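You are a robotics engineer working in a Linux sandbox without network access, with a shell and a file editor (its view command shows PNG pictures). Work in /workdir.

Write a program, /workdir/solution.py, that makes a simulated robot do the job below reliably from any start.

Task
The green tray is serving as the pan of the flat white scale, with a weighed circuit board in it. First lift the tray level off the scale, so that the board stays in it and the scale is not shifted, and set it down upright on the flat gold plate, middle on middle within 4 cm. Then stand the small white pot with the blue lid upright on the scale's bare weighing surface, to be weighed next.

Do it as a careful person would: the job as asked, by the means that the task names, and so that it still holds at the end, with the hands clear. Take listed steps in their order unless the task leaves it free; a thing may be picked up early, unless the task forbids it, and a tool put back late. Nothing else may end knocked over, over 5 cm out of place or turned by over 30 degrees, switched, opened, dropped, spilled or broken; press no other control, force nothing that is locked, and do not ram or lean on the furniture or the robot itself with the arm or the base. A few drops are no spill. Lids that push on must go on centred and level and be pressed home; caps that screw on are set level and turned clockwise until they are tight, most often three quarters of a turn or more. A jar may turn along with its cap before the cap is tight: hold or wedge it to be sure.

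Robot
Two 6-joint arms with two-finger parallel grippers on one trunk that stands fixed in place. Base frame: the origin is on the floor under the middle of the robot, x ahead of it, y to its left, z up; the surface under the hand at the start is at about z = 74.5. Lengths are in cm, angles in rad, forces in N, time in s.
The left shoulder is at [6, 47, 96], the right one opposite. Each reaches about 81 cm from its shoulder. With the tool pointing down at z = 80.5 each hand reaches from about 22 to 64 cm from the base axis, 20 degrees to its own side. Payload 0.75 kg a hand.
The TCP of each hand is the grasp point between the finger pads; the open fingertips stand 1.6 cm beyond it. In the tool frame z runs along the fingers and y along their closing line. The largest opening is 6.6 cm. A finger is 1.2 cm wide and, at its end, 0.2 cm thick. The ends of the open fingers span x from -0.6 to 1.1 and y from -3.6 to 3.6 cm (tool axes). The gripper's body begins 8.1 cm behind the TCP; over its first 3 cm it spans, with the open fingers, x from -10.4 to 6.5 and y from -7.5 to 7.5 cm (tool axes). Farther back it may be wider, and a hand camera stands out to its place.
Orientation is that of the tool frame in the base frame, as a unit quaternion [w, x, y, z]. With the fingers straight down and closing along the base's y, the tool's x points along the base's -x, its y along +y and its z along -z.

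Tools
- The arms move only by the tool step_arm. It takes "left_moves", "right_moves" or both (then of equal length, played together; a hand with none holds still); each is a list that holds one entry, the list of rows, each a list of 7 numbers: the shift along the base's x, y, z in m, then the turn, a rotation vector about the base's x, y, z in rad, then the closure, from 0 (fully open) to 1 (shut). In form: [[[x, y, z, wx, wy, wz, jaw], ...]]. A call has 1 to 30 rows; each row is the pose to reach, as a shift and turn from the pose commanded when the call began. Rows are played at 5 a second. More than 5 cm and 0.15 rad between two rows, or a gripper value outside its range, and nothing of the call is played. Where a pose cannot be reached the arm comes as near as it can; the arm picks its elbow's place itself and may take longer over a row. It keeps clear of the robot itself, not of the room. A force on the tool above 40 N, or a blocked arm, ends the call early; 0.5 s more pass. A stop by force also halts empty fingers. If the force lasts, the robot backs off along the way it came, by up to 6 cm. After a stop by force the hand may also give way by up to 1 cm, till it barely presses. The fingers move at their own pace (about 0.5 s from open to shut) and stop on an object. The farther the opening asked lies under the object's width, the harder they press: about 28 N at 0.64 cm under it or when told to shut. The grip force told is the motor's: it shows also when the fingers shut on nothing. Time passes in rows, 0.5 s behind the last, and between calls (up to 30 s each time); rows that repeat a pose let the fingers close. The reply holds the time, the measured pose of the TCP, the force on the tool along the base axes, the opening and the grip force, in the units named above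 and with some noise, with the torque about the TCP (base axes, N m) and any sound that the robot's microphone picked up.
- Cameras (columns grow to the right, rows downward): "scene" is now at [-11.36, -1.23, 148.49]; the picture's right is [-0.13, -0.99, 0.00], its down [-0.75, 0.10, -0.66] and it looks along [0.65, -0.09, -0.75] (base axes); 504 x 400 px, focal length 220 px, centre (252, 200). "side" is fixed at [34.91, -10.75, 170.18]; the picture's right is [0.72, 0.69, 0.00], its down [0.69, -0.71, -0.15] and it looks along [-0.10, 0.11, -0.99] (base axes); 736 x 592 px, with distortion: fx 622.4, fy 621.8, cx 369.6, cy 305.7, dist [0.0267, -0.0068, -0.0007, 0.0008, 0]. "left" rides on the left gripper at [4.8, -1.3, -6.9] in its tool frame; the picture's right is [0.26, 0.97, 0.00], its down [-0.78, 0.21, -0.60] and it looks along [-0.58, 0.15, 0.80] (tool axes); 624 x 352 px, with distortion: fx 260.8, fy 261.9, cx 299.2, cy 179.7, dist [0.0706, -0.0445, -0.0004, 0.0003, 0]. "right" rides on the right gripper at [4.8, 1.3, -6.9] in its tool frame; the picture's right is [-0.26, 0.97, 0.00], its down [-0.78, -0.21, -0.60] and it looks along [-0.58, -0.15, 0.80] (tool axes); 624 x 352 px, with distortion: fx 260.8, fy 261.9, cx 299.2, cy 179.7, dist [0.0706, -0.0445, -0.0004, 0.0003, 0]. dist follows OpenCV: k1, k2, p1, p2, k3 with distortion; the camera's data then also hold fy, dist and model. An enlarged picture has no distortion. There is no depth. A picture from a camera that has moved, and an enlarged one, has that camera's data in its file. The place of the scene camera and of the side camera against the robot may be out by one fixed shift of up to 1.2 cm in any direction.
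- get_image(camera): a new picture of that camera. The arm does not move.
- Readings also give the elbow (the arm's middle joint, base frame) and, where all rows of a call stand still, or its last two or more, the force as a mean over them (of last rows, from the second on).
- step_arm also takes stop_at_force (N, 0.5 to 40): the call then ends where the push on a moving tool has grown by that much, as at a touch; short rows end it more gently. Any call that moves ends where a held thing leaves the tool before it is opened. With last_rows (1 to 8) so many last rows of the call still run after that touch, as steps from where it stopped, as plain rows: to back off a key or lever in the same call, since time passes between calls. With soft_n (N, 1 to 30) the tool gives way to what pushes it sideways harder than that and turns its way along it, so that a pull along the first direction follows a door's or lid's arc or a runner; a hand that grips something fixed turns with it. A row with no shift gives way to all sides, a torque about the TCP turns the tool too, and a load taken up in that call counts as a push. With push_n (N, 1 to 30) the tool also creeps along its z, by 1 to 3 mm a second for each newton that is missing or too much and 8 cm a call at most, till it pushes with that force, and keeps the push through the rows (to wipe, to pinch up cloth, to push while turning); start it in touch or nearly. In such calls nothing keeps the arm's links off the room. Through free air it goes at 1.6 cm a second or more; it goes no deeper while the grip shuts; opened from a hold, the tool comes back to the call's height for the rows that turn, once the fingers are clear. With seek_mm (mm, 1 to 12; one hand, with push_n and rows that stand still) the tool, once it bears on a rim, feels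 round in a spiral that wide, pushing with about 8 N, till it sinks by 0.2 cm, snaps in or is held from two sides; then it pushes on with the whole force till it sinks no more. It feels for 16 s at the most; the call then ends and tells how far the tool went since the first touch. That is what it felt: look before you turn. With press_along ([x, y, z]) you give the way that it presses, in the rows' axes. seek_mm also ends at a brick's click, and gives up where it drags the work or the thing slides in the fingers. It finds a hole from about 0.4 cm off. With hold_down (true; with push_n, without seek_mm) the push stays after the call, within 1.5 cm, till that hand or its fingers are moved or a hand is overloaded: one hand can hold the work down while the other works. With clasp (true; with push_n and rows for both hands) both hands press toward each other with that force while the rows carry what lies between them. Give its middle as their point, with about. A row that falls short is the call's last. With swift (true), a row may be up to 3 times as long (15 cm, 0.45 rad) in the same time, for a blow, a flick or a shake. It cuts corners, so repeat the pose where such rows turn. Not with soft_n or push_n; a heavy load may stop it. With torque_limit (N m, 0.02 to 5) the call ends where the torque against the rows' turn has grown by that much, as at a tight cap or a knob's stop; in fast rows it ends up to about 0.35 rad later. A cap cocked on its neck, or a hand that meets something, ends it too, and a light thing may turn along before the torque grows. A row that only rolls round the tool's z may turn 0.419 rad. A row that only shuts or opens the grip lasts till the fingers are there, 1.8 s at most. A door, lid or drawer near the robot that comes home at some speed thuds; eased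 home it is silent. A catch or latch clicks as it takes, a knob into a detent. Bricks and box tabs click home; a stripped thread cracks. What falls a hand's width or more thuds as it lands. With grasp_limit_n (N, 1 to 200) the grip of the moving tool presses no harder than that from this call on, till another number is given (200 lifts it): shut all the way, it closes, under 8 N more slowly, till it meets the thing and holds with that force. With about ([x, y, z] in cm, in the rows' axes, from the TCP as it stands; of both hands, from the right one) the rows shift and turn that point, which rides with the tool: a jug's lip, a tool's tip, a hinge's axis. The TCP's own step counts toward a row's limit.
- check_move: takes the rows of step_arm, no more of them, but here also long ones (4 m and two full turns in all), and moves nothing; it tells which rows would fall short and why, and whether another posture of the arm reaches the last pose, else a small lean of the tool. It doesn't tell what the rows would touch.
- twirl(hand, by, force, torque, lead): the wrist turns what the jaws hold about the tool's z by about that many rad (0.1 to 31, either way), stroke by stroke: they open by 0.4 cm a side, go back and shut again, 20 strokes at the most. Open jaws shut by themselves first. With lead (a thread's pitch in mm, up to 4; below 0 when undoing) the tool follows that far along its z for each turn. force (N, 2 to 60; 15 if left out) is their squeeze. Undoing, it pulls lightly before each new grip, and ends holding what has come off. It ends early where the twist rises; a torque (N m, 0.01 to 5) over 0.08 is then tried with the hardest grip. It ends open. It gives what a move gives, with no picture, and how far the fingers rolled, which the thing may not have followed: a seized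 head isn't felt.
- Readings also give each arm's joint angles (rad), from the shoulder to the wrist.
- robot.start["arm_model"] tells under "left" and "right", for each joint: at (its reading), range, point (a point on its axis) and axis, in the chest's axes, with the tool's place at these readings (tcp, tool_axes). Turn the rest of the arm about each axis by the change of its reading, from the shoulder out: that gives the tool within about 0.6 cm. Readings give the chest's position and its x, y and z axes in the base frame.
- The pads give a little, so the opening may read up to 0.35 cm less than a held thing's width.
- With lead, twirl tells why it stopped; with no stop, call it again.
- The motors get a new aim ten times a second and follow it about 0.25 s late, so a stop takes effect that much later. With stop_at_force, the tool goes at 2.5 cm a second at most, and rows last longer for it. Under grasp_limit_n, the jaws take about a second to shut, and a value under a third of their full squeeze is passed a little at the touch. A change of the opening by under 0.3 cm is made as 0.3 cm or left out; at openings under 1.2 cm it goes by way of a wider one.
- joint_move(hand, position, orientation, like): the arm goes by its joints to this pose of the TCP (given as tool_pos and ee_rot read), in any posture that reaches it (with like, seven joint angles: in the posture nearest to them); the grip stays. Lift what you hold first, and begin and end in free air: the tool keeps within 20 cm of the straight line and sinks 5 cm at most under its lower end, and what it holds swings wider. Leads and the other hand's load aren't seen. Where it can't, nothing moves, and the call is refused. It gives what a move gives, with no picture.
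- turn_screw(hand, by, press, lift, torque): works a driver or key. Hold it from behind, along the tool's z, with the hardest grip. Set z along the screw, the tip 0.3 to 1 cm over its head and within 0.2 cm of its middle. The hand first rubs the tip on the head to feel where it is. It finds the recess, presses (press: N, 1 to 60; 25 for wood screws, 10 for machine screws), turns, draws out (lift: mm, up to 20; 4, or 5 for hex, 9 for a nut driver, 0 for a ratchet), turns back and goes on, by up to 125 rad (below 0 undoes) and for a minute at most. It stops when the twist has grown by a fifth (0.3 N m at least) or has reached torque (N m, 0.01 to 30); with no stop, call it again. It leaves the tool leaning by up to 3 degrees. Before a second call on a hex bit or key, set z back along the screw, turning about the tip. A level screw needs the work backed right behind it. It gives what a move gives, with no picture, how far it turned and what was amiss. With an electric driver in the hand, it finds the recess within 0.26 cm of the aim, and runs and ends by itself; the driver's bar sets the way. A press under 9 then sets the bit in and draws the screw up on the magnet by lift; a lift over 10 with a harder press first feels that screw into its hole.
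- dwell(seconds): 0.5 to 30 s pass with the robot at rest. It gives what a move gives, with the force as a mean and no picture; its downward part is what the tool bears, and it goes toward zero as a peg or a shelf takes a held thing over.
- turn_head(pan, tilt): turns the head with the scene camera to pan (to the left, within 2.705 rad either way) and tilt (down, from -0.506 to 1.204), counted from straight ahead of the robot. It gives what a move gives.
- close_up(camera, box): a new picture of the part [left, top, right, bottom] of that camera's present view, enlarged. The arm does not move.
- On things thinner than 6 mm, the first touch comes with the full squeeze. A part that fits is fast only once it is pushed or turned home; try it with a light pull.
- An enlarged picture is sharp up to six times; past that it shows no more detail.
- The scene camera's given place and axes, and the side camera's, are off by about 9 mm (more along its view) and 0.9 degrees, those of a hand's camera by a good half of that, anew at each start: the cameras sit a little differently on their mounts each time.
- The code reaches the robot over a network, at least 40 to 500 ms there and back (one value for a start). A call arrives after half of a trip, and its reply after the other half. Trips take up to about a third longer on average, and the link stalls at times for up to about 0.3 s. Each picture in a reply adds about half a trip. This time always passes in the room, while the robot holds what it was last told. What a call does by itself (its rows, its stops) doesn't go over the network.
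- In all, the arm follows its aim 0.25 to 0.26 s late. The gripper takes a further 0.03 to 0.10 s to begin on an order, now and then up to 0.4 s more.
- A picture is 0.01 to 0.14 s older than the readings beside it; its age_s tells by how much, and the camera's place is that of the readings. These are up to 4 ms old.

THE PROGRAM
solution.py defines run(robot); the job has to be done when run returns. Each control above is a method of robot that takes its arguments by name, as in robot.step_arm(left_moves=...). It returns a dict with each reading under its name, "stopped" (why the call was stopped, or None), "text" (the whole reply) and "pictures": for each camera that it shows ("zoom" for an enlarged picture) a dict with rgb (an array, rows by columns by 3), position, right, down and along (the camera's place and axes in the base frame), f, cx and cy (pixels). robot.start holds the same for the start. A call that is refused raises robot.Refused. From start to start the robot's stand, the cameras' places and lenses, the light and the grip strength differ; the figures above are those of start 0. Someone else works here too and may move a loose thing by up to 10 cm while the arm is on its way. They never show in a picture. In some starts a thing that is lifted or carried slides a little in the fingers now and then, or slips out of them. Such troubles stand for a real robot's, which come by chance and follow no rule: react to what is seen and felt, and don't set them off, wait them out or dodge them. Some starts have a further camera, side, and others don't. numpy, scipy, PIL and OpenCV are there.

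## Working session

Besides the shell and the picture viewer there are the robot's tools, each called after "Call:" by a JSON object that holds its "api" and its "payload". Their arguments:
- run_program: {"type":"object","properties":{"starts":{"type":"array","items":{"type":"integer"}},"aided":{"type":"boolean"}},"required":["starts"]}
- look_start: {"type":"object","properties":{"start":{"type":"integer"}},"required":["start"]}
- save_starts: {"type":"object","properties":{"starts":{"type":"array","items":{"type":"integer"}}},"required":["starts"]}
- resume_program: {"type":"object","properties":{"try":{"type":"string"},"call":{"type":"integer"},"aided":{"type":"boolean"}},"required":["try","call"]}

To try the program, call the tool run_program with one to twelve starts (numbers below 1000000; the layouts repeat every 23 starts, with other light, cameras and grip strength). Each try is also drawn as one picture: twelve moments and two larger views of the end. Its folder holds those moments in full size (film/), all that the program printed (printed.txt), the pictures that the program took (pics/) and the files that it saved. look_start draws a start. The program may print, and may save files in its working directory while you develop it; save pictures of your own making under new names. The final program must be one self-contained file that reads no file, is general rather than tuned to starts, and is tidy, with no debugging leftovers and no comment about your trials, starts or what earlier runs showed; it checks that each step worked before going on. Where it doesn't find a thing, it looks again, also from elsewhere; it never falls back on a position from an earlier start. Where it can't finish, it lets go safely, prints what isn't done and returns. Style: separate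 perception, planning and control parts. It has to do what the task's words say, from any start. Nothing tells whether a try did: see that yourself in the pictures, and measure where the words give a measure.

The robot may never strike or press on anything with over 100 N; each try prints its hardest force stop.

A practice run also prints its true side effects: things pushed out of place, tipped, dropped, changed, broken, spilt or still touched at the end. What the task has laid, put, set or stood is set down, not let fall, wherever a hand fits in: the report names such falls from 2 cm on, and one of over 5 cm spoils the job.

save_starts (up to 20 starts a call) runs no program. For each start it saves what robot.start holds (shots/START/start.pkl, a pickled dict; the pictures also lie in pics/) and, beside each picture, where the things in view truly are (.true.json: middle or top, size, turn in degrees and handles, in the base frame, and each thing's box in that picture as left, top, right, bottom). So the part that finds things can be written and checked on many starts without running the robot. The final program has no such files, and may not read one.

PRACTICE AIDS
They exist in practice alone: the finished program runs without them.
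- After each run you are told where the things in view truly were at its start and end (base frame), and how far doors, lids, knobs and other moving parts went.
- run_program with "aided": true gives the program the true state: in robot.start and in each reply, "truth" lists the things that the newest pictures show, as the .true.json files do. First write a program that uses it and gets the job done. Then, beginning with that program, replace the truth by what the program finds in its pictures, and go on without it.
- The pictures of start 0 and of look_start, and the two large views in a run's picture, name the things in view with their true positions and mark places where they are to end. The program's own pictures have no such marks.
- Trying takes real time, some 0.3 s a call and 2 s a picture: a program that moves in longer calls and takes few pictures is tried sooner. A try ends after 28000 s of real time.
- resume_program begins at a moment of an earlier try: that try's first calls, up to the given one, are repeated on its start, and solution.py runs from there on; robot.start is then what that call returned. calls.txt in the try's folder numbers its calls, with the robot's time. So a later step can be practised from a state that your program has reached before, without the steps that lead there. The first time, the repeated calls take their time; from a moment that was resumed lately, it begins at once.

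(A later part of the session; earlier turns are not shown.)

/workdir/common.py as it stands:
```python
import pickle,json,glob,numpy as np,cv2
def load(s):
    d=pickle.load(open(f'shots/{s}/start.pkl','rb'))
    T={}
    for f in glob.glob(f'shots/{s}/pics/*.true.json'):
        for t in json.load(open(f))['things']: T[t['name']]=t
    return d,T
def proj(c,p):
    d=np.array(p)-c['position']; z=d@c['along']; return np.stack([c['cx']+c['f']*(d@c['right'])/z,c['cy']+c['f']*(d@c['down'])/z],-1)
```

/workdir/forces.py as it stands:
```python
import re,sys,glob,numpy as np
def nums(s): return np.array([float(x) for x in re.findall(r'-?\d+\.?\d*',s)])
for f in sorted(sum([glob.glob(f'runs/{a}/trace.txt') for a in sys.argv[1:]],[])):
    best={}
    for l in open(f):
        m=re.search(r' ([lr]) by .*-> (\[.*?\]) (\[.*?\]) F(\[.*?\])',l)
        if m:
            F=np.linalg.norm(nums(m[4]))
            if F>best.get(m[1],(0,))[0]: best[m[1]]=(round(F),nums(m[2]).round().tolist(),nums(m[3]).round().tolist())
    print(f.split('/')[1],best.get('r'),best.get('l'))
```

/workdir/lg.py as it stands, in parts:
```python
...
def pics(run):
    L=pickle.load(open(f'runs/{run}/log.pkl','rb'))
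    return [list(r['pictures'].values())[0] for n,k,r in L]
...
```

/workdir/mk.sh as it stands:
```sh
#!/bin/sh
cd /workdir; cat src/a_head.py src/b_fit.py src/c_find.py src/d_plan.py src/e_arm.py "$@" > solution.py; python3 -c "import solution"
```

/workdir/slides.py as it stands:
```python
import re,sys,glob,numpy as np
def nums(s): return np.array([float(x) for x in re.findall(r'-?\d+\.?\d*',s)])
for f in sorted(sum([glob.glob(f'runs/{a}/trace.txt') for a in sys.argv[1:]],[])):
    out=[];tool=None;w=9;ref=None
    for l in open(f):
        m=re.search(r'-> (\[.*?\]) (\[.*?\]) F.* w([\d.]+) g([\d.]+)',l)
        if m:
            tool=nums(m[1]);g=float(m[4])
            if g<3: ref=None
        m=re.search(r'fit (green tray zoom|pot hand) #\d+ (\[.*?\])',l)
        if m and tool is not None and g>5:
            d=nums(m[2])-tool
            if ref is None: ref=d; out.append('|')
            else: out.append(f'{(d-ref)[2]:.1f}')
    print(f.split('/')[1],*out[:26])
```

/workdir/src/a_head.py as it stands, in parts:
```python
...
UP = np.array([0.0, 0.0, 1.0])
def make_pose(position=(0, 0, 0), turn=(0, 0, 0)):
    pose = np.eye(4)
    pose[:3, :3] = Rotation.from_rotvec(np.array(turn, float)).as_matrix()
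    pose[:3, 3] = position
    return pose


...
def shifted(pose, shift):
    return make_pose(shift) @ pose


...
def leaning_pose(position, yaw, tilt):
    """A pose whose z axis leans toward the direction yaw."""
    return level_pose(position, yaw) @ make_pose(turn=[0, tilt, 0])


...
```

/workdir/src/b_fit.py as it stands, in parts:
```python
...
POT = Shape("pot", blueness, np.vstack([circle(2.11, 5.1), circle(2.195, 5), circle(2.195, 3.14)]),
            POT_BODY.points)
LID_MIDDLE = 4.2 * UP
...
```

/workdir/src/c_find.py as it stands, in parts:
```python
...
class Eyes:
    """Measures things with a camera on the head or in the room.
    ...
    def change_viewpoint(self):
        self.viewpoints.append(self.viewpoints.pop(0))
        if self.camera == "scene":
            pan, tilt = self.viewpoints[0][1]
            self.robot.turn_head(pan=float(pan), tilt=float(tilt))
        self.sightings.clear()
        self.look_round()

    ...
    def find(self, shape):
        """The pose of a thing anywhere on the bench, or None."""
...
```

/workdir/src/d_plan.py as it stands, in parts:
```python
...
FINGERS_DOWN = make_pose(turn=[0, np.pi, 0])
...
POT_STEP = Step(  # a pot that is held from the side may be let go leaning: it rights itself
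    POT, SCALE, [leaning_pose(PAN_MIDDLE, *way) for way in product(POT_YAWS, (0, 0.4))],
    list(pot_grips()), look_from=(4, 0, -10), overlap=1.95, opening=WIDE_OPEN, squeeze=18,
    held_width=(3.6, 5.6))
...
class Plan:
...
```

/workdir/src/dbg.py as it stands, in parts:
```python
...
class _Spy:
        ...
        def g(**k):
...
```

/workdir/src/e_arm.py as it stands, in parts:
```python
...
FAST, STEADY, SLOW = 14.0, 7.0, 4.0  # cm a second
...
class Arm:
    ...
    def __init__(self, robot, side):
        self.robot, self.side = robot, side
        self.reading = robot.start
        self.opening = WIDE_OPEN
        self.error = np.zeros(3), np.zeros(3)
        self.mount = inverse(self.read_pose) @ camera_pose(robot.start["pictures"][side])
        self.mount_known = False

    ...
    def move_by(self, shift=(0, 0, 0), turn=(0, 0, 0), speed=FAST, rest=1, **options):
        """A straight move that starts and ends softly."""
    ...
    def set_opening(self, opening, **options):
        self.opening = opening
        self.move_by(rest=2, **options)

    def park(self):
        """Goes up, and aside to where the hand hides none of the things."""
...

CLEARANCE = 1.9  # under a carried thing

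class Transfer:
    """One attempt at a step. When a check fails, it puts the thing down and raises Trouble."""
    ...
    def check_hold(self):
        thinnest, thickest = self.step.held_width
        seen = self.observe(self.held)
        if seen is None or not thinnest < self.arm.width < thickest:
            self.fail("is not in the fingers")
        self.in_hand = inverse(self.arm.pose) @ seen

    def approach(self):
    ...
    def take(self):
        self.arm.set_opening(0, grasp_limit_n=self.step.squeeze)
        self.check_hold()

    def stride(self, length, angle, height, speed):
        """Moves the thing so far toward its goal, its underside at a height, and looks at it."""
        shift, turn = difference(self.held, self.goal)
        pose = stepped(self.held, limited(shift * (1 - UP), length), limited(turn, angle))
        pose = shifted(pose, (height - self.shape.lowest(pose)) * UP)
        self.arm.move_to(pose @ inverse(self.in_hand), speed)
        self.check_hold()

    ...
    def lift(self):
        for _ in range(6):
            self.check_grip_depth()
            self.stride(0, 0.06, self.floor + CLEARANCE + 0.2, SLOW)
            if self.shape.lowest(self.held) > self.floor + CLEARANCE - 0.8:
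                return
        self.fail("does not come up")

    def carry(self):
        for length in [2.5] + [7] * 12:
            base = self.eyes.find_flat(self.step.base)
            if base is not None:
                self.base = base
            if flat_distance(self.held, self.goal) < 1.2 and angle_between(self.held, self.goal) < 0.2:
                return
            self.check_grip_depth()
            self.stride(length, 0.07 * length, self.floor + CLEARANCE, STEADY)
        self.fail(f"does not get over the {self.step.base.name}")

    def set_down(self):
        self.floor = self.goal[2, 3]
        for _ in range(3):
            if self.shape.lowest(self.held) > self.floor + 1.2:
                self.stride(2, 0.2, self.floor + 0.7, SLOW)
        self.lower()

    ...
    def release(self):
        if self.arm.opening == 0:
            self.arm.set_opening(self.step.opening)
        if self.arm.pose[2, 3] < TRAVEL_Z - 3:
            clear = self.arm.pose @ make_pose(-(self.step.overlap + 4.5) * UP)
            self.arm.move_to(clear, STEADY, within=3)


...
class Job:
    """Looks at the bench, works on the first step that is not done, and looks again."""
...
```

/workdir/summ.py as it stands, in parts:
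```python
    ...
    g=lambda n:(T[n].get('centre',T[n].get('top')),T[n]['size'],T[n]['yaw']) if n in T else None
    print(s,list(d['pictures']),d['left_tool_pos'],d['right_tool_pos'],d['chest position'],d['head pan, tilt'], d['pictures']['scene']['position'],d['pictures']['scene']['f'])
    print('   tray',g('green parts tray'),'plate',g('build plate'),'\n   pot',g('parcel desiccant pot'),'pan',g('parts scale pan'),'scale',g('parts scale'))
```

Call:
{"api": "run_program", "payload": {"starts": [19,12,22,23,30,31], "aided": true}}

```text
start 19: the program ran to its end; ended at 75 s after 98 calls; force stops 0; side effects: none; picture: runs/009_start19/film.png
truly, at the start (base frame, cm): green parts tray middle [37.0, 5.0, 78.8], turned -90.0 degrees; build plate middle [32.0, -16.0, 74.8], turned -90.0 degrees; parcel desiccant pot middle [32.0, 23.0, 76.9], turned -90.0 degrees; parts scale pan top [36.8, 5.0, 76.3], turned -90.0 degrees; parts scale middle [35.0, 5.0, 75.4], turned -90.0 degrees; desiccant pot lid middle [32.0, 23.0, 78.9], turned -90.0 degrees; prepared casing middle [54.0, 35.5, 76.8], turned 3.0 degrees; small casing middle [54.0, 20.0, 76.8], turned -86.0 degrees; parts scale tare button middle [26.4, -0.5, 76.4], slid to -0.0 (shut 0.0, open 0.2); prepared casing middle [53.5, 50.5, 76.8], turned -2.0 degrees; circuit board middle [37.0, 5.0, 77.4], turned -90.0 degrees; press power switch middle [70.5, 33.7, 79.0], turned to -12.0 degrees (shut -12.0, open 12.0); soldering iron cord middle [79.3, 38.6, 99.9]; small casing middle [55.0, 10.0, 76.8], turned -99.0 degrees; vented lid middle [71.0, 21.0, 79.2], turned -2.0 degrees; press carriage middle [79.3, 47.9, 98.5], slid to -0.0 (shut 0.0, open 10.5)
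truly, at the end (base frame, cm): green parts tray middle [33.6, -16.2, 77.2], turned -90.0 degrees; build plate middle [32.0, -16.0, 74.8], turned -90.0 degrees; parcel desiccant pot middle [36.9, 4.4, 78.7], turned -89.0 degrees; parts scale pan top [36.8, 5.0, 76.3], turned -90.0 degrees; parts scale middle [35.0, 5.0, 75.4], turned -90.0 degrees; circuit board middle [33.5, -16.0, 75.8], turned -90.0 degrees; rough large casing middle [55.2, -27.0, 78.5], turned 93.0 degrees; sanding block middle [52.0, -45.0, 76.0], turned -5.0 degrees; prepared casing middle [54.0, 35.5, 76.8], turned 3.0 degrees; prepared casing middle [53.5, 50.5, 76.8], turned -2.0 degrees; small casing middle [54.0, 20.0, 76.8], turned -86.0 degrees; desiccant pot lid middle [36.9, 4.4, 80.7], turned -89.0 degrees; parts scale tare button middle [26.4, -0.5, 76.4], slid to -0.0 (shut 0.0, open 0.2); vented lid middle [56.0, -9.5, 74.7], turned -101.0 degrees; small casing middle [55.0, 10.0, 76.8], turned -99.0 degrees; wiping cloth middle [55.4, -60.4, 74.8], its own corners [[50.0, -55.5, 74.6], [49.8, -56.0, 74.8], [50.1, -56.1, 75.0], [50.3, -55.6, 75.2]], 27% lying open
truly, parts that move: parts scale tare button slides from 0 (shut) to 2 (open) mm: -0 at the start, -0 to -0 on the way, -0 at the end; press power switch turns from -12 (shut) to 12 (open) degrees: -12 at the start, -12 to -12 on the way, -12 at the end; press carriage slides from 0 (shut) to 105 (open) mm: -0 at the start, -0 to -0 on the way, -0 at the end
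Done: the tray is on the gold plate and the pot stands on the scale.

start 12: the program ran to its end; ended at 72 s after 98 calls; force stops 0; side effects: none; picture: runs/009_start12/film.png
truly, at the start (base frame, cm): green parts tray middle [37.0, 5.0, 78.8], turned -90.0 degrees; build plate middle [32.0, -16.0, 74.8], turned -90.0 degrees; parcel desiccant pot middle [32.0, 23.0, 76.9], turned -90.0 degrees; parts scale pan top [36.8, 5.0, 76.3], turned -90.0 degrees; parts scale middle [35.0, 5.0, 75.4], turned -90.0 degrees; desiccant pot lid middle [32.0, 23.0, 78.9], turned -90.0 degrees; circuit board middle [37.0, 5.0, 77.4], turned -90.0 degrees; small casing middle [54.0, 20.0, 76.8], turned -86.0 degrees; small casing middle [55.0, 10.0, 76.8], turned -99.0 degrees; parts scale tare button middle [26.4, -0.5, 76.4], slid to -0.0 (shut 0.0, open 0.2); prepared casing middle [54.0, 35.5, 76.8], turned 3.0 degrees; vented lid middle [53.0, -0.5, 74.7], turned -97.0 degrees; rough large casing middle [55.2, -27.0, 78.5], turned 93.0 degrees; vented lid middle [56.0, -9.5, 74.7], turned -101.0 degrees; vented lid middle [71.0, 21.0, 79.2], turned -2.0 degrees; finished small casing middle [71.0, 21.0, 76.8], turned -2.0 degrees
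truly, at the end (base frame, cm): green parts tray middle [33.7, -16.1, 77.2], turned -90.0 degrees; build plate middle [32.0, -16.0, 74.8], turned -90.0 degrees; parcel desiccant pot middle [36.8, 4.4, 78.7], turned -87.0 degrees; parts scale pan top [36.8, 5.0, 76.3], turned -90.0 degrees; parts scale middle [35.0, 5.0, 75.4], turned -90.0 degrees; circuit board middle [33.7, -16.2, 75.8], turned -90.0 degrees; rough large casing middle [55.2, -27.0, 78.5], turned 93.0 degrees; sanding block middle [52.0, -45.0, 76.0], turned -5.0 degrees; prepared casing middle [54.0, 35.5, 76.8], turned 3.0 degrees; desiccant pot lid middle [36.8, 4.4, 80.7], turned -87.0 degrees; small casing middle [54.0, 20.0, 76.8], turned -86.0 degrees; prepared casing middle [53.5, 50.5, 76.8], turned -2.0 degrees; parts scale tare button middle [26.4, -0.5, 76.4], slid to -0.0 (shut 0.0, open 0.2); small casing middle [55.0, 10.0, 76.8], turned -99.0 degrees; vented lid middle [56.0, -9.5, 74.7], turned -101.0 degrees; wiping cloth middle [55.4, -60.4, 74.8], its own corners [[50.0, -55.5, 74.6], [49.8, -56.0, 74.8], [50.1, -56.1, 75.0], [50.3, -55.6, 75.2]], 27% lying open
truly, parts that move: parts scale tare button slides from 0 (shut) to 2 (open) mm: -0 at the start, -0 to -0 on the way, -0 at the end; press power switch turns from -12 (shut) to 12 (open) degrees: -12 at the start, -12 to -12 on the way, -12 at the end
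Done: the tray is on the gold plate and the pot stands on the scale.

start 22: the program ran to its end; ended at 75 s after 100 calls; force stops 0; side effects: none; picture: runs/009_start22/film.png
truly, at the start (base frame, cm): green parts tray middle [37.0, 5.0, 78.8], turned -90.0 degrees; build plate middle [32.0, -16.0, 74.8], turned -90.0 degrees; parcel desiccant pot middle [32.0, 23.0, 76.9], turned -90.0 degrees; parts scale pan top [36.8, 5.0, 76.3], turned -90.0 degrees; parts scale middle [35.0, 5.0, 75.4], turned -90.0 degrees; desiccant pot lid middle [32.0, 23.0, 78.9], turned -90.0 degrees; parts scale tare button middle [26.4, -0.5, 76.4], slid to -0.0 (shut 0.0, open 0.2); prepared casing middle [54.0, 35.5, 76.8], turned 3.0 degrees; small casing middle [54.0, 20.0, 76.8], turned -86.0 degrees; circuit board middle [37.0, 5.0, 77.4], turned -90.0 degrees; small casing middle [55.0, 10.0, 76.8], turned -99.0 degrees; prepared casing middle [53.5, 50.5, 76.8], turned -2.0 degrees; press power switch middle [70.5, 33.7, 79.0], turned to -12.0 degrees (shut -12.0, open 12.0); soldering iron cord middle [79.3, 38.6, 99.9]; vented lid middle [71.0, 21.0, 79.2], turned -2.0 degrees; finished small casing middle [71.0, 21.0, 76.8], turned -2.0 degrees
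truly, at the end (base frame, cm): green parts tray middle [33.9, -16.0, 77.2], turned -90.0 degrees; build plate middle [32.0, -16.0, 74.8], turned -90.0 degrees; parcel desiccant pot middle [36.7, 4.4, 78.7], turned -94.0 degrees; parts scale pan top [36.8, 5.0, 76.3], turned -90.0 degrees; parts scale middle [35.0, 5.0, 75.4], turned -90.0 degrees; circuit board middle [33.9, -15.9, 75.8], turned -90.0 degrees; rough large casing middle [55.2, -27.0, 78.5], turned 93.0 degrees; sanding block middle [52.0, -45.0, 76.0], turned -5.0 degrees; prepared casing middle [54.0, 35.5, 76.8], turned 3.0 degrees; desiccant pot lid middle [36.7, 4.4, 80.7], turned -94.0 degrees; small casing middle [54.0, 20.0, 76.8], turned -86.0 degrees; prepared casing middle [53.5, 50.5, 76.8], turned -2.0 degrees; parts scale tare button middle [26.4, -0.5, 76.4], slid to -0.0 (shut 0.0, open 0.2); vented lid middle [56.0, -9.5, 74.7], turned -101.0 degrees; small casing middle [55.0, 10.0, 76.8], turned -99.0 degrees; wiping cloth middle [55.4, -60.4, 74.8], its own corners [[50.0, -55.5, 74.6], [49.8, -56.0, 74.8], [50.1, -56.1, 75.0], [50.3, -55.6, 75.2]], 27% lying open
truly, parts that move: parts scale tare button slides from 0 (shut) to 2 (open) mm: -0 at the start, -0 to -0 on the way, -0 at the end; press power switch turns from -12 (shut) to 12 (open) degrees: -12 at the start, -12 to -12 on the way, -12 at the end
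Done: the tray is on the gold plate and the pot stands on the scale.

start 23: the program ran to its end; ended at 117 s after 101 calls; force stops 0; side effects: none; picture: runs/009_start23/film.png
truly, at the start (base frame, cm): green parts tray middle [42.0, 5.0, 78.8], turned -90.0 degrees; build plate middle [37.0, -16.0, 74.8], turned -90.0 degrees; parcel desiccant pot middle [37.0, 23.0, 76.9], turned -90.0 degrees; parts scale pan top [41.8, 5.0, 76.3], turned -90.0 degrees; parts scale middle [40.0, 5.0, 75.4], turned -90.0 degrees; parts scale tare button middle [31.4, -0.5, 76.4], slid to -0.0 (shut 0.0, open 0.2); circuit board middle [42.0, 5.0, 77.4], turned -90.0 degrees; desiccant pot lid middle [37.0, 23.0, 78.9], turned -90.0 degrees; vented lid middle [58.0, -0.5, 74.7], turned -97.0 degrees; vented lid middle [61.0, -9.5, 74.7], turned -101.0 degrees; rough large casing middle [60.1, -27.1, 78.5], turned 93.0 degrees; small casing middle [60.0, 10.0, 76.8], turned -99.0 degrees; small casing middle [59.0, 20.0, 76.8], turned -86.0 degrees; prepared casing middle [59.0, 35.5, 76.8], turned 3.0 degrees
truly, at the end (base frame, cm): green parts tray middle [38.9, -16.0, 77.2], turned -90.0 degrees; build plate middle [37.0, -16.0, 74.8], turned -90.0 degrees; parcel desiccant pot middle [42.2, 4.4, 78.7], turned -92.0 degrees; parts scale pan top [41.8, 5.0, 76.3], turned -90.0 degrees; parts scale middle [40.0, 5.0, 75.4], turned -90.0 degrees; circuit board middle [38.8, -15.9, 75.8], turned -89.0 degrees; rough large casing middle [60.1, -27.1, 78.5], turned 93.0 degrees; sanding block middle [57.0, -45.0, 76.0], turned -5.0 degrees; desiccant pot lid middle [42.2, 4.4, 80.7], turned -92.0 degrees; prepared casing middle [59.0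, 35.5, 76.8], turned 3.0 degrees; parts scale tare button middle [31.4, -0.5, 76.4], slid to -0.0 (shut 0.0, open 0.2); small casing middle [59.0, 20.0, 76.8], turned -86.0 degrees; prepared casing middle [58.5, 50.5, 76.8], turned -2.0 degrees
truly, parts that move: parts scale tare button slides from 0 (shut) to 2 (open) mm: -0 at the start, -0 to -0 on the way, -0 at the end
Done: the tray is on the gold plate and the pot stands on the scale.

start 30: the program ran to its end; ended at 79 s after 99 calls; force stops 0; side effects: none; picture: runs/009_start30/film.png
truly, at the start (base frame, cm): green parts tray middle [42.0, 10.0, 78.8], turned -90.0 degrees; build plate middle [37.0, -11.0, 74.8], turned -90.0 degrees; parcel desiccant pot middle [37.0, 28.0, 76.9], turned -90.0 degrees; parts scale pan top [41.8, 10.0, 76.3], turned -90.0 degrees; parts scale middle [40.0, 10.0, 75.4], turned -90.0 degrees; desiccant pot lid middle [37.0, 28.0, 78.9], turned -90.0 degrees; parts scale tare button middle [31.4, 4.5, 76.4], slid to -0.0 (shut 0.0, open 0.2); circuit board middle [42.0, 10.0, 77.4], turned -90.0 degrees; prepared casing middle [59.0, 40.5, 76.8], turned 3.0 degrees; small casing middle [59.0, 25.0, 76.8], turned -86.0 degrees; small casing middle [60.0, 15.0, 76.8], turned -99.0 degrees; rough large casing middle [60.2, -22.0, 78.5], turned 93.0 degrees; prepared casing middle [58.5, 55.5, 76.8], turned -2.0 degrees; vented lid middle [58.0, 4.5, 74.7], turned -97.0 degrees; vented lid middle [61.0, -4.5, 74.7], turned -101.0 degrees; press power switch middle [75.5, 38.7, 79.0], turned to -12.0 degrees (shut -12.0, open 12.0)
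truly, at the end (base frame, cm): green parts tray middle [39.0, -11.6, 77.2], turned -90.0 degrees; build plate middle [37.0, -11.0, 74.8], turned -90.0 degrees; parcel desiccant pot middle [41.3, 9.1, 78.7], turned -90.0 degrees; parts scale pan top [41.8, 10.0, 76.3], turned -90.0 degrees; parts scale middle [40.0, 10.0, 75.4], turned -90.0 degrees; circuit board middle [39.0, -11.7, 75.8], turned -90.0 degrees; desiccant pot lid middle [41.3, 9.1, 80.7], turned -90.0 degrees; sanding block middle [57.0, -40.0, 76.0], turned -5.0 degrees; rough large casing middle [60.2, -22.0, 78.5], turned 93.0 degrees; parts scale tare button middle [31.4, 4.5, 76.4], slid to -0.0 (shut 0.0, open 0.2); prepared casing middle [59.0, 40.5, 76.8], turned 3.0 degrees; small casing middle [59.0, 25.0, 76.8], turned -86.0 degrees; wiping cloth middle [60.4, -55.4, 74.8], its own corners [[55.0, -50.5, 74.6], [54.8, -51.0, 74.8], [55.1, -51.1, 75.0], [55.3, -50.6, 75.2]], 27% lying open; small casing middle [60.0, 15.0, 76.8], turned -99.0 degrees; prepared casing middle [58.5, 55.5, 76.8], turned -2.0 degrees
truly, parts that move: parts scale tare button slides from 0 (shut) to 2 (open) mm: -0 at the start, -0 to -0 on the way, -0 at the end; press power switch turns from -12 (shut) to 12 (open) degrees: -12 at the start, -12 to -12 on the way, -12 at the end
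Done: the tray is on the gold plate and the pot stands on the scale.

start 31: the program ran to its end; ended at 76 s after 101 calls; force stops 0; side effects: none; picture: runs/009_start31/film.png
truly, at the start (base frame, cm): green parts tray middle [37.0, 5.0, 78.8], turned -90.0 degrees; build plate middle [32.0, -16.0, 74.8], turned -90.0 degrees; parcel desiccant pot middle [32.0, 23.0, 76.9], turned -90.0 degrees; parts scale pan top [36.8, 5.0, 76.3], turned -90.0 degrees; parts scale middle [35.0, 5.0, 75.4], turned -90.0 degrees; desiccant pot lid middle [32.0, 23.0, 78.9], turned -90.0 degrees; parts scale tare button middle [26.4, -0.5, 76.4], slid to -0.0 (shut 0.0, open 0.2); circuit board middle [37.0, 5.0, 77.4], turned -90.0 degrees; small casing middle [54.0, 20.0, 76.8], turned -86.0 degrees; vented lid middle [53.0, -0.5, 74.7], turned -97.0 degrees; vented lid middle [56.0, -9.5, 74.7], turned -101.0 degrees; rough large casing middle [55.1, -27.1, 78.5], turned 93.0 degrees; prepared casing middle [54.0, 35.5, 76.8], turned 3.0 degrees; small casing middle [55.0, 10.0, 76.8], turned -99.0 degrees; first brass insert of the right prepared casing middle [56.0, 39.6, 76.0], slid to 0.0 (shut 0.0, open 0.5); rubber stamp middle [69.5, -12.5, 78.4], turned -90.0 degrees
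truly, at the end (base frame, cm): green parts tray middle [33.8, -16.0, 77.2], turned -89.0 degrees; build plate middle [32.0, -16.0, 74.8], turned -90.0 degrees; parcel desiccant pot middle [36.9, 4.4, 78.7], turned -94.0 degrees; parts scale pan top [36.8, 5.0, 76.3], turned -90.0 degrees; parts scale middle [35.0, 5.0, 75.4], turned -90.0 degrees; circuit board middle [33.8, -16.1, 75.8], turned -89.0 degrees; rough large casing middle [55.1, -27.1, 78.5], turned 93.0 degrees; sanding block middle [52.0, -45.0, 76.0], turned -5.0 degrees; desiccant pot lid middle [36.9, 4.4, 80.7], turned -94.0 degrees; prepared casing middle [54.0, 35.5, 76.8], turned 3.0 degrees; small casing middle [54.0, 20.0, 76.8], turned -86.0 degrees; prepared casing middle [53.5, 50.5, 76.8], turned -2.0 degrees; parts scale tare button middle [26.4, -0.5, 76.4], slid to -0.0 (shut 0.0, open 0.2); small casing middle [55.0, 10.0, 76.8], turned -99.0 degrees; wiping cloth middle [55.4, -60.5, 74.8], its own corners [[50.0, -55.5, 74.6], [49.8, -56.0, 74.8], [50.0, -56.1, 75.0], [50.3, -55.7, 75.2]], 27% lying open; vented lid middle [56.0, -9.5, 74.7], turned -101.0 degrees
truly, parts that move: parts scale tare button slides from 0 (shut) to 2 (open) mm: -0 at the start, -0 to -0 on the way, -0 at the end; first brass insert of the right prepared casing slides from 0 (shut) to 5 (open) mm: 0 at the start, 0 to 0 on the way, 0 at the end
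Done: the tray is on the gold plate and the pot stands on the scale.
```

```bash
cd /workdir && python3 slides.py '009_*'; python3 forces.py '009_*'; cat > tr.sh <<'E'
#!/bin/sh
# tr.sh run from to : compact trace
sed -n "$2,$3p" runs/$1/trace.txt | grep -v "${4:-fit gold\|fit scale\|close_up  TRUE}" | sed 's/fit //; s/green //; s/  */ /g; s/\[ /[/g; s/ \]/]/g; s/-0\. /0 /g; s/\. / /g; s/\.\]/]/g' | cut -c1-190
E
chmod +x tr.sh; ./tr.sh 009_start19 14 50
```

```text
009_start12 | -0.0 -0.4 -0.0 -0.7 -0.7 -0.6 -0.7 -0.7 -0.9 | 0.0 -0.0 -0.0 -0.0 -0.0 -0.0 -0.0
009_start19 | -0.1 -0.2 -0.0 0.1 0.3 0.3 0.3 -0.6 | 0.0 0.0 -0.0 0.0 0.0 0.0 0.0
009_start22 | -0.1 -0.3 0.1 0.0 0.1 0.1 0.1 -0.0 | 0.0 0.0 0.0 0.0 0.0 0.0 0.0
009_start23 | -0.2 -0.3 -0.2 -0.2 0.0 0.1 -0.0 -0.1 -0.2 | 0.0 0.0 0.0 0.0 0.0 0.0 0.0
009_start30 | -0.2 -0.0 0.3 0.1 0.1 -0.0 -0.1 | -0.0 -0.0 -0.0 -0.0 -0.0 -0.0 -0.0
009_start31 | -0.0 -0.3 -0.0 -0.1 -0.2 -0.2 -0.2 -0.2 -0.3 | -0.0 -0.0 -0.0 -0.0 -0.0 -0.0 -0.0
009_start12 (24, [37.0, -3.0, 82.0], [9.0, 1.0, -4.0]) (19, [37.0, 5.0, 83.0], [3.0, -2.0, 2.0])
009_start19 (25, [37.0, -7.0, 82.0], [6.0, 2.0, -1.0]) (22, [37.0, 5.0, 83.0], [-0.0, -1.0, 1.0])
009_start22 (24, [37.0, -7.0, 82.0], [5.0, 1.0, 2.0]) (21, [37.0, 5.0, 82.0], [-2.0, 1.0, -3.0])
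009_start23 (24, [43.0, -3.0, 81.0], [8.0, -14.0, 2.0]) (24, [42.0, 5.0, 83.0], [1.0, -13.0, -2.0])
009_start30 (14, [30.0, -34.0, 99.0], [0.0, 1.0, 0.0]) (26, [40.0, -1.0, 81.0], [-2.0, -21.0, 1.0])
009_start31 (24, [37.0, -3.0, 82.0], [7.0, -11.0, 1.0]) (24, [37.0, 5.0, 83.0], [1.0, 1.0, -4.0])
 14.3 r by [0 0 0] [0 0 0] -> [38.04, -3.94, 79.38] [5.4 2.2 -1.4] F[-8 -12 4] w0.22 g32.4 grasp_limit_n=200 TRUE tray [37.0, 4.9, 78.8] y-90 t0 z76.3
 tray zoom #9 [35.88 3.21 76.7] r[-0.5 0 -0.6] s0.90 h0.19
 15.9 r by [0 0 2.5] [0 0 0] -> [37.72, -4.34, 79.72] [3.8 3.3 -1.5] F[-4 -5 -8] w0.22 g33.4 TRUE tray [36.7, 4.4, 79.0] y-90 t1 z76.3
 tray zoom #10 [35.54 2.76 76.93] r[-1.2 1 -0.8] s0.91 h0.19
 17.5 r by [0 0 2.2] [1 -1 0] -> [37.8, -4.35, 81.52] [4 2.9 -1.5] F[3 3 -9] w0.22 g33.5 TRUE tray [36.8, 4.4, 80.7] y-90 t2 z77.9
 tray zoom #11 [35.63 2.74 78.59] r[-2 0.5 -0.8] s0.91 h0.19
 18.9 r by [-0.4 -2.6 0.2] [1 0 0] -> [37.42, -6.52, 82.33] [5.6 1.9 -0.8] F[15 19 -6] w0.22 g33.0 TRUE tray [36.4, 2.3, 81.7] y-90 t0 z79.1
 tray zoom #13 [35.22 0.65 79.62] r[-0.5 -0.4 -0.1] s0.96 h0.21
 21.2 r by [-1 -6.9 -0.6] [0 0 -0] -> [36.46, -13.41, 82.23] [6 2.4 -1.3] F[9 10 -8] w0.22 g33.5 TRUE tray [35.5, -4.7, 81.6] y-90 t0 z79.1
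 tray zoom #15 [34.26 -6.3 79.64] r[-0.5 0 -0.6] s1.00 h0.19
 23.4 r by [-1 -6.9 -0.6] [0 0 -0] -> [35.5, -20.2, 82.12] [6.3 2.4 -1.4] F[13 11 -6] w0.22 g32.9 TRUE tray [34.6, -11.6, 81.5] y-90 t0 z79.0
 tray zoom #17 [33.15 -13.18 79.79] r[-1.3 0.6 -0.9] s0.97 h0.18
 25.2 r by [-0.5 -4.5 -0.9] [1 0 0] -> [35.0, -24.69, 81.38] [7.6 2.2 -1] F[13 10 -9] w0.22 g33.4 TRUE tray [34.1, -16.1, 80.9] y-90 t1 z78.2
 tray zoom #19 [32.74 -17.74 79.02] r[0.4 -0.3 -0.3] s1.00 h0.17
 27.1 r by [-0.1 0.1 -2.8] [-1 0 -0] -> [35.36, -24.47, 80.01] [8 0.5 -1.6] F[4 2 6] w0.22 g33.0 TRUE tray [34.5, -15.9, 79.6] y-90 t2 z76.6
 tray zoom #21 [33.31 -17.47 77.65] r[1 -2.1 -0.7] s0.90 h0.17
 28.4 r by [-0.5 -0.1 -1.3] [-2 2 0] -> [34.43, -24.81, 78.43] [6.2 3 -1.6] F[-11 -8 4] w0.22 g33.0 TRUE tray [33.6, -16.2, 77.2] y-90 t1 z74.6
 tray zoom #22 [32.34 -17.91 75.12] r[-0.4 0.4 -0.5] s0.86 h0.20
 29.5 r by [0 0 -0.4] [0 0 0] -> [34.46, -24.79, 78.42] [6.2 3 -1.6] F[-12 -10 15] w0.22 g33.1 
 30.4 r by [0 0 0.7] [0 0 0] -> [34.44, -24.8, 78.44] [6.1 3.1 -1.6] F[-7 -6 1] w0.22 g32.8 
 32.6 r by [0 0 0] [0 0 0] -> [34.44, -24.8, 78.45] [6.1 3.1 -1.6] F[2 1 0] w3.42 g0.0 
 34.6 r by [0.1 -0.8 7.6] [0 0 0] -> [34.2, -25.54, 85.08] [5.2 4.8 -1.4] F[-3 0 -10] w3.42 g0.0 
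 35.8 r by [0 0 3.5] [0 0 0] -> [34.28, -25.51, 88.54] [5.2 4.9 -1.4] F[-2 0 -9] w3.42 g0.0 
 37.5 r by [-2.2 -7.6 9] [-5 -3 1] -> [32.66, -32.58, 98.21] [0.8 1.1 -0.8] F[8 6 -3] w6.59 g0.0 
 tray zoom #24 [32.32 -17.93 75.1] r[-0.5 0.3 -0.4] s0.89 h0.03
 pot zoom #28 [31.18 21.44 74.76] r[0.6 -1.5 -61.1] s0.97 h0.00
 41.1 l by [-2.8 -12.5 -9.1] [0 0 -0] -> [26.8, 21.99, 89.89] [-0.3 -0.9 -0.3] F[-8 12 0] w6.59 g0.1 
 pot zoom #31 [31.07 21.46 74.76] r[0 0 -0.7] s0.98 h0.17
 fingers hand #32 [0.27 -0.14 -0.38] r[0.1 0.1 -0.2] s0.98 h0.00
```

```bash
cd /workdir && cat > heights.py <<'E'
import re,sys,glob,numpy as np
def nums(s): return np.array([float(x) for x in re.findall(r'-?\d+\.?\d*',s)])
for f in sorted(sum([glob.glob(f'runs/{a}/trace.txt') for a in sys.argv[1:]],[])):
    out=[];z={};hold=False
    for l in open(f):
        m=re.search(r' ([lr]) by (\[.*?\]).*-> (\[.*?\]) (\[.*?\]) F.* w([\d.]+) g([\d.]+)',l)
        if not m: continue
        by,p=nums(m[2]),nums(m[3])
        if 'grasp_limit' in l: out.append('| '+m[1]); z0=p[2]
        elif float(m[6])>5 and (np.linalg.norm(by[:2])>1.3 or by[2]>0.8): out.append(f"{np.linalg.norm(by[:2]):.0f}:{p[2]-z[m[1]]-by[2]:+.1f}({p[2]-z0:.1f})")
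        z[m[1]]=p[2]
    print(f.split('/')[1][-7:],*out[:17])
E
python3 heights.py '00[89]_*'
```

```text
start15 | r 0:-1.8(0.1) 1:-0.6(1.3) 3:+0.2(1.8) 8:+0.7(2.3) 8:+0.5(2.0) 3:+0.2(1.6) | l 0:-1.3(2.2) 1:+0.0(3.6) 3:+1.1(4.4) 8:-0.1(3.1) 7:-0.2(3.1)
start16 | r 0:-1.7(0.2) 0:-0.7(1.0) 3:+0.3(1.9) 8:+0.7(2.2) 8:+0.5(2.0) 3:+0.1(1.5) | l 0:-1.5(2.0) 1:+0.0(3.6) 3:+1.2(4.4) 8:-0.2(3.0) 7:-0.0(3.1)
start17 | r 0:-1.7(0.2) 1:-0.3(1.6) 3:-0.4(1.2) 8:+0.6(2.2) 8:+0.6(2.0) 3:+0.1(1.4) | l 0:-1.4(2.3) 1:+0.0(3.6) 3:+1.2(4.6) 8:-0.2(3.2) 8:-0.1(3.3)
start18 | r 0:-1.8(0.1) 0:-0.8(1.0) 3:+0.3(1.7) 8:+0.6(2.1) 8:+0.7(2.1) 3:+0.2(1.6) | l 0:-1.3(2.3) 1:-0.0(3.6) 3:+1.0(4.3) 8:-0.1(3.2) 7:-0.2(3.0)
start19 | r 0:-1.7(0.2) 1:-0.4(1.5) 3:+0.2(1.8) 8:+0.6(2.4) 8:+0.4(4.2) | r 0:-1.0(2.0) 3:+0.2(2.7) 7:+0.5(3.0) | l 0:-1.4(2.4) 0:-0.1(3.8) 3:+1.2(4.6) 8:-0.1(3.3) 7:-0.1(3.4)
start20 | r 0:-1.4(0.5) 0:-1.1(0.8) 0:+0.1(2.0) 3:+0.6(2.2) 8:+0.4(4.2) 8:+0.6(4.5) 3:+0.1(4.1) | l 0:-1.3(1.9) 0:+0.1(3.3) 3:+1.1(4.1) 8:-0.2(2.6) 7:-0.3(2.7)
start21 | r 0:-1.8(0.1) 1:-0.2(1.6) 3:+0.2(1.8) 8:+0.7(2.3) 8:+0.5(1.8) 3:+0.1(1.4) | l 0:-1.1(2.5) 1:-0.0(3.6) 3:+1.1(4.5) 8:-0.1(3.2) 7:-0.2(3.1)
_start7 | r 0:-1.3(0.6) 0:-1.2(0.7) 0:-0.2(1.7) 3:+0.3(1.9) 8:+0.7(2.4) 8:+0.7(2.2) 3:-0.0(1.4) | l 0:-1.0(2.5) 0:+0.1(3.7) 3:+0.9(4.1) 8:-0.2(3.1) 8:-0.2(3.1)
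start12 | r 0:-1.9(0.3) 0:-0.6(1.6) 3:+0.2(2.2) 7:+0.6(3.1) 7:+0.5(3.1) 5:+0.2(2.9) | l 0:-1.1(2.5) 0:+0.2(3.8) 2:+0.6(4.0) 7:+0.1(3.5) 7:-0.2(3.2) 2:-0.1(3.3)
start19 | r 0:-2.2(0.3) 0:-0.4(2.1) 3:+0.6(3.0) 7:+0.5(2.9) 7:+0.5(2.7) 5:+0.2(2.0) | l 0:-1.3(2.6) 0:+0.1(4.1) 2:+0.9(4.6) 7:-0.2(3.6) 7:-0.1(3.6) 3:-0.1(3.6)
start22 | r 0:-2.1(0.3) 0:-0.3(2.1) 3:+0.5(2.7) 7:+0.6(2.8) 7:+0.6(2.8) 5:+0.0(2.2) | l 0:-1.2(2.7) 0:+0.3(4.2) 3:+0.9(4.6) 7:-0.2(3.6) 7:-0.0(3.7) 3:-0.3(3.5)
start23 | r 0:-1.5(1.0) 0:-0.9(1.4) 0:+0.1(2.5) 3:+0.1(2.3) 7:+0.6(2.9) 7:+0.4(2.6) 5:+0.3(2.3) | l 0:-1.3(2.3) 0:+0.3(3.9) 3:+0.8(4.2) 7:-0.1(3.2) 7:-0.2(3.1) 2:+0.0(3.4)
start30 | l 0:-1.9(0.5) 0:+0.3(2.7) 2:+1.5(3.6) 7:-0.2(1.9) 7:-0.3(1.9) 5:-0.2(2.0) | l 0:-1.4(2.6) 0:+0.4(4.4) 3:+0.8(4.6) 7:+0.0(3.8) 7:-0.1(3.7) 2:-0.1(3.6)
start31 | r 0:-2.0(0.2) 0:-0.6(1.6) 3:+0.3(2.3) 7:+0.5(2.6) 7:+0.4(2.5) 5:+0.2(2.5) | l 0:-1.3(2.5) 0:+0.3(4.2) 2:+0.8(4.4) 7:-0.1(3.5) 7:-0.1(3.5) 3:-0.1(3.6)
```

```bash
cd /workdir && python3 - <<'E'
p='/workdir/src/e_arm.py'; s=open(p).read()
s=s.replace("CLEARANCE = 1.9","CLEARANCE = 1.4").replace("self.floor + CLEARANCE - 0.8","self.floor + CLEARANCE - 0.5").replace("[2.5] + [7] * 12","[2.5] + [6.5] * 12")
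open(p,'w').write(s)
E
cat > src/prank.py <<'E'


def _fresh(spy):
    st=dict(spy.start); pics=dict(st['pictures'])
    for c in ('scene','left','right'):
        r=spy.get_image(camera=c); pics[c]=r['pictures'][c]
    st.update({k:v for k,v in r.items() if k in st}); st['pictures']=pics; spy.start=st
def _lay(spy,heading,offset,lean=0.55,turn=1.1):
    job=Job(spy)
    for a in job.arms.values(): a.park()
    pot=job.eyes.find(POT); base=shifted(pot,[0,0,-1.8])
    grip=leaning_pose(LID_MIDDLE,0,0)@make_pose(turn=-lean*np.array([-np.sin(heading),np.cos(heading),0]))@FINGERS_DOWN@make_pose([-0.2,0,-0.55])
    h=(heading+np.pi/2)%np.pi-np.pi/2; sg=1 if np.cos(h-heading)>0 else -1
    grip=leaning_pose(LID_MIDDLE,h,-sg*lean)@FINGERS_DOWN@make_pose([-0.2,0,-0.55])
    t=Transfer(job.eyes,job.arms['left'],POT_STEP,Plan('left',grip,leaning_pose([*offset,1.8],h,sg*turn)),pot,base)
    t.approach(); t.take(); t.lift()
    for _ in range(3): t.stride(6,0.5,t.floor+1.5,STEADY)
    t.set_down(); t.release(); job.arms['left'].park(); _fresh(spy); print('PRANK laid')
_real=_run
def _run(spy):
    name,*a=PRANKS.get(str(round(spy.start['left_tool_pos'][0]+spy.start['right_tool_pos'][1],0))+str(round(float(spy.start['pictures']['scene']['f']))),('none',))
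    print('PRANK',name,a)
    if name=='lay': _lay(spy,np.radians(a[0]),a[1])
    if name=='layon': _real(spy); _fresh(spy); _lay(spy,np.radians(a[0]),a[1],*a[2:])
    if name=='view':
        init=Eyes.__init__
        def i2(s,r):
            init(s,r)
            for _ in range(a[0]): s.change_viewpoint()
        Eyes.__init__=i2
    if name=='moved':
        att=Job.attempt; seen={}
        def a2(s,step,thing,base):
            n=seen[step.thing.name]=seen.get(step.thing.name,0)+1
            if n==1: thing=shifted(thing,[*a[0],0])
            if n==2: base=s.eyes.sightings[step.base]=shifted(base,[*a[1],0])
            att(s,step,thing,base)
        Job.attempt=a2
    if name=='drop':
        carry=Transfer.carry; done=[]
        def c2(s):
            if s.shape.name==a[0] and not done:
                done.append(1); s.stride(2.5,0,s.floor+CLEARANCE,STEADY); s.stride(a[1]-2.5,0,s.floor+CLEARANCE,STEADY)
                s.arm.set_opening(s.arm.width+0.5); s.arm.move_by(4*UP); s.arm.set_opening(0); s.check_hold()
            carry(s)
        Transfer.carry=c2
    _real(spy)
E
cat > mkprank.py <<'E'
import sys,os
from common import load
P={}
for a in sys.argv[1:]:
    s,p=a.split('=');d,_=load(int(s))
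    P[str(round(d['left_tool_pos'][0]+d['right_tool_pos'][1],0))+str(round(float(d['pictures']['scene']['f'])))]=eval(p)
assert len(P)==len(sys.argv)-1
open('my/pr.py','w').write(f"PRANKS={P!r}\n")
os.system('./mk.sh src/dbg.py src/prank.py my/pr.py')
E
python3 mkprank.py "24=('lay',0,(-2,-2))" "25=('lay',180,(2,-3))" "26=('drop','pot',8.8)" "32=('lay',-90,(0,0))" "33=('layon',90,(0,-1))"
```

```text
(no output)
```

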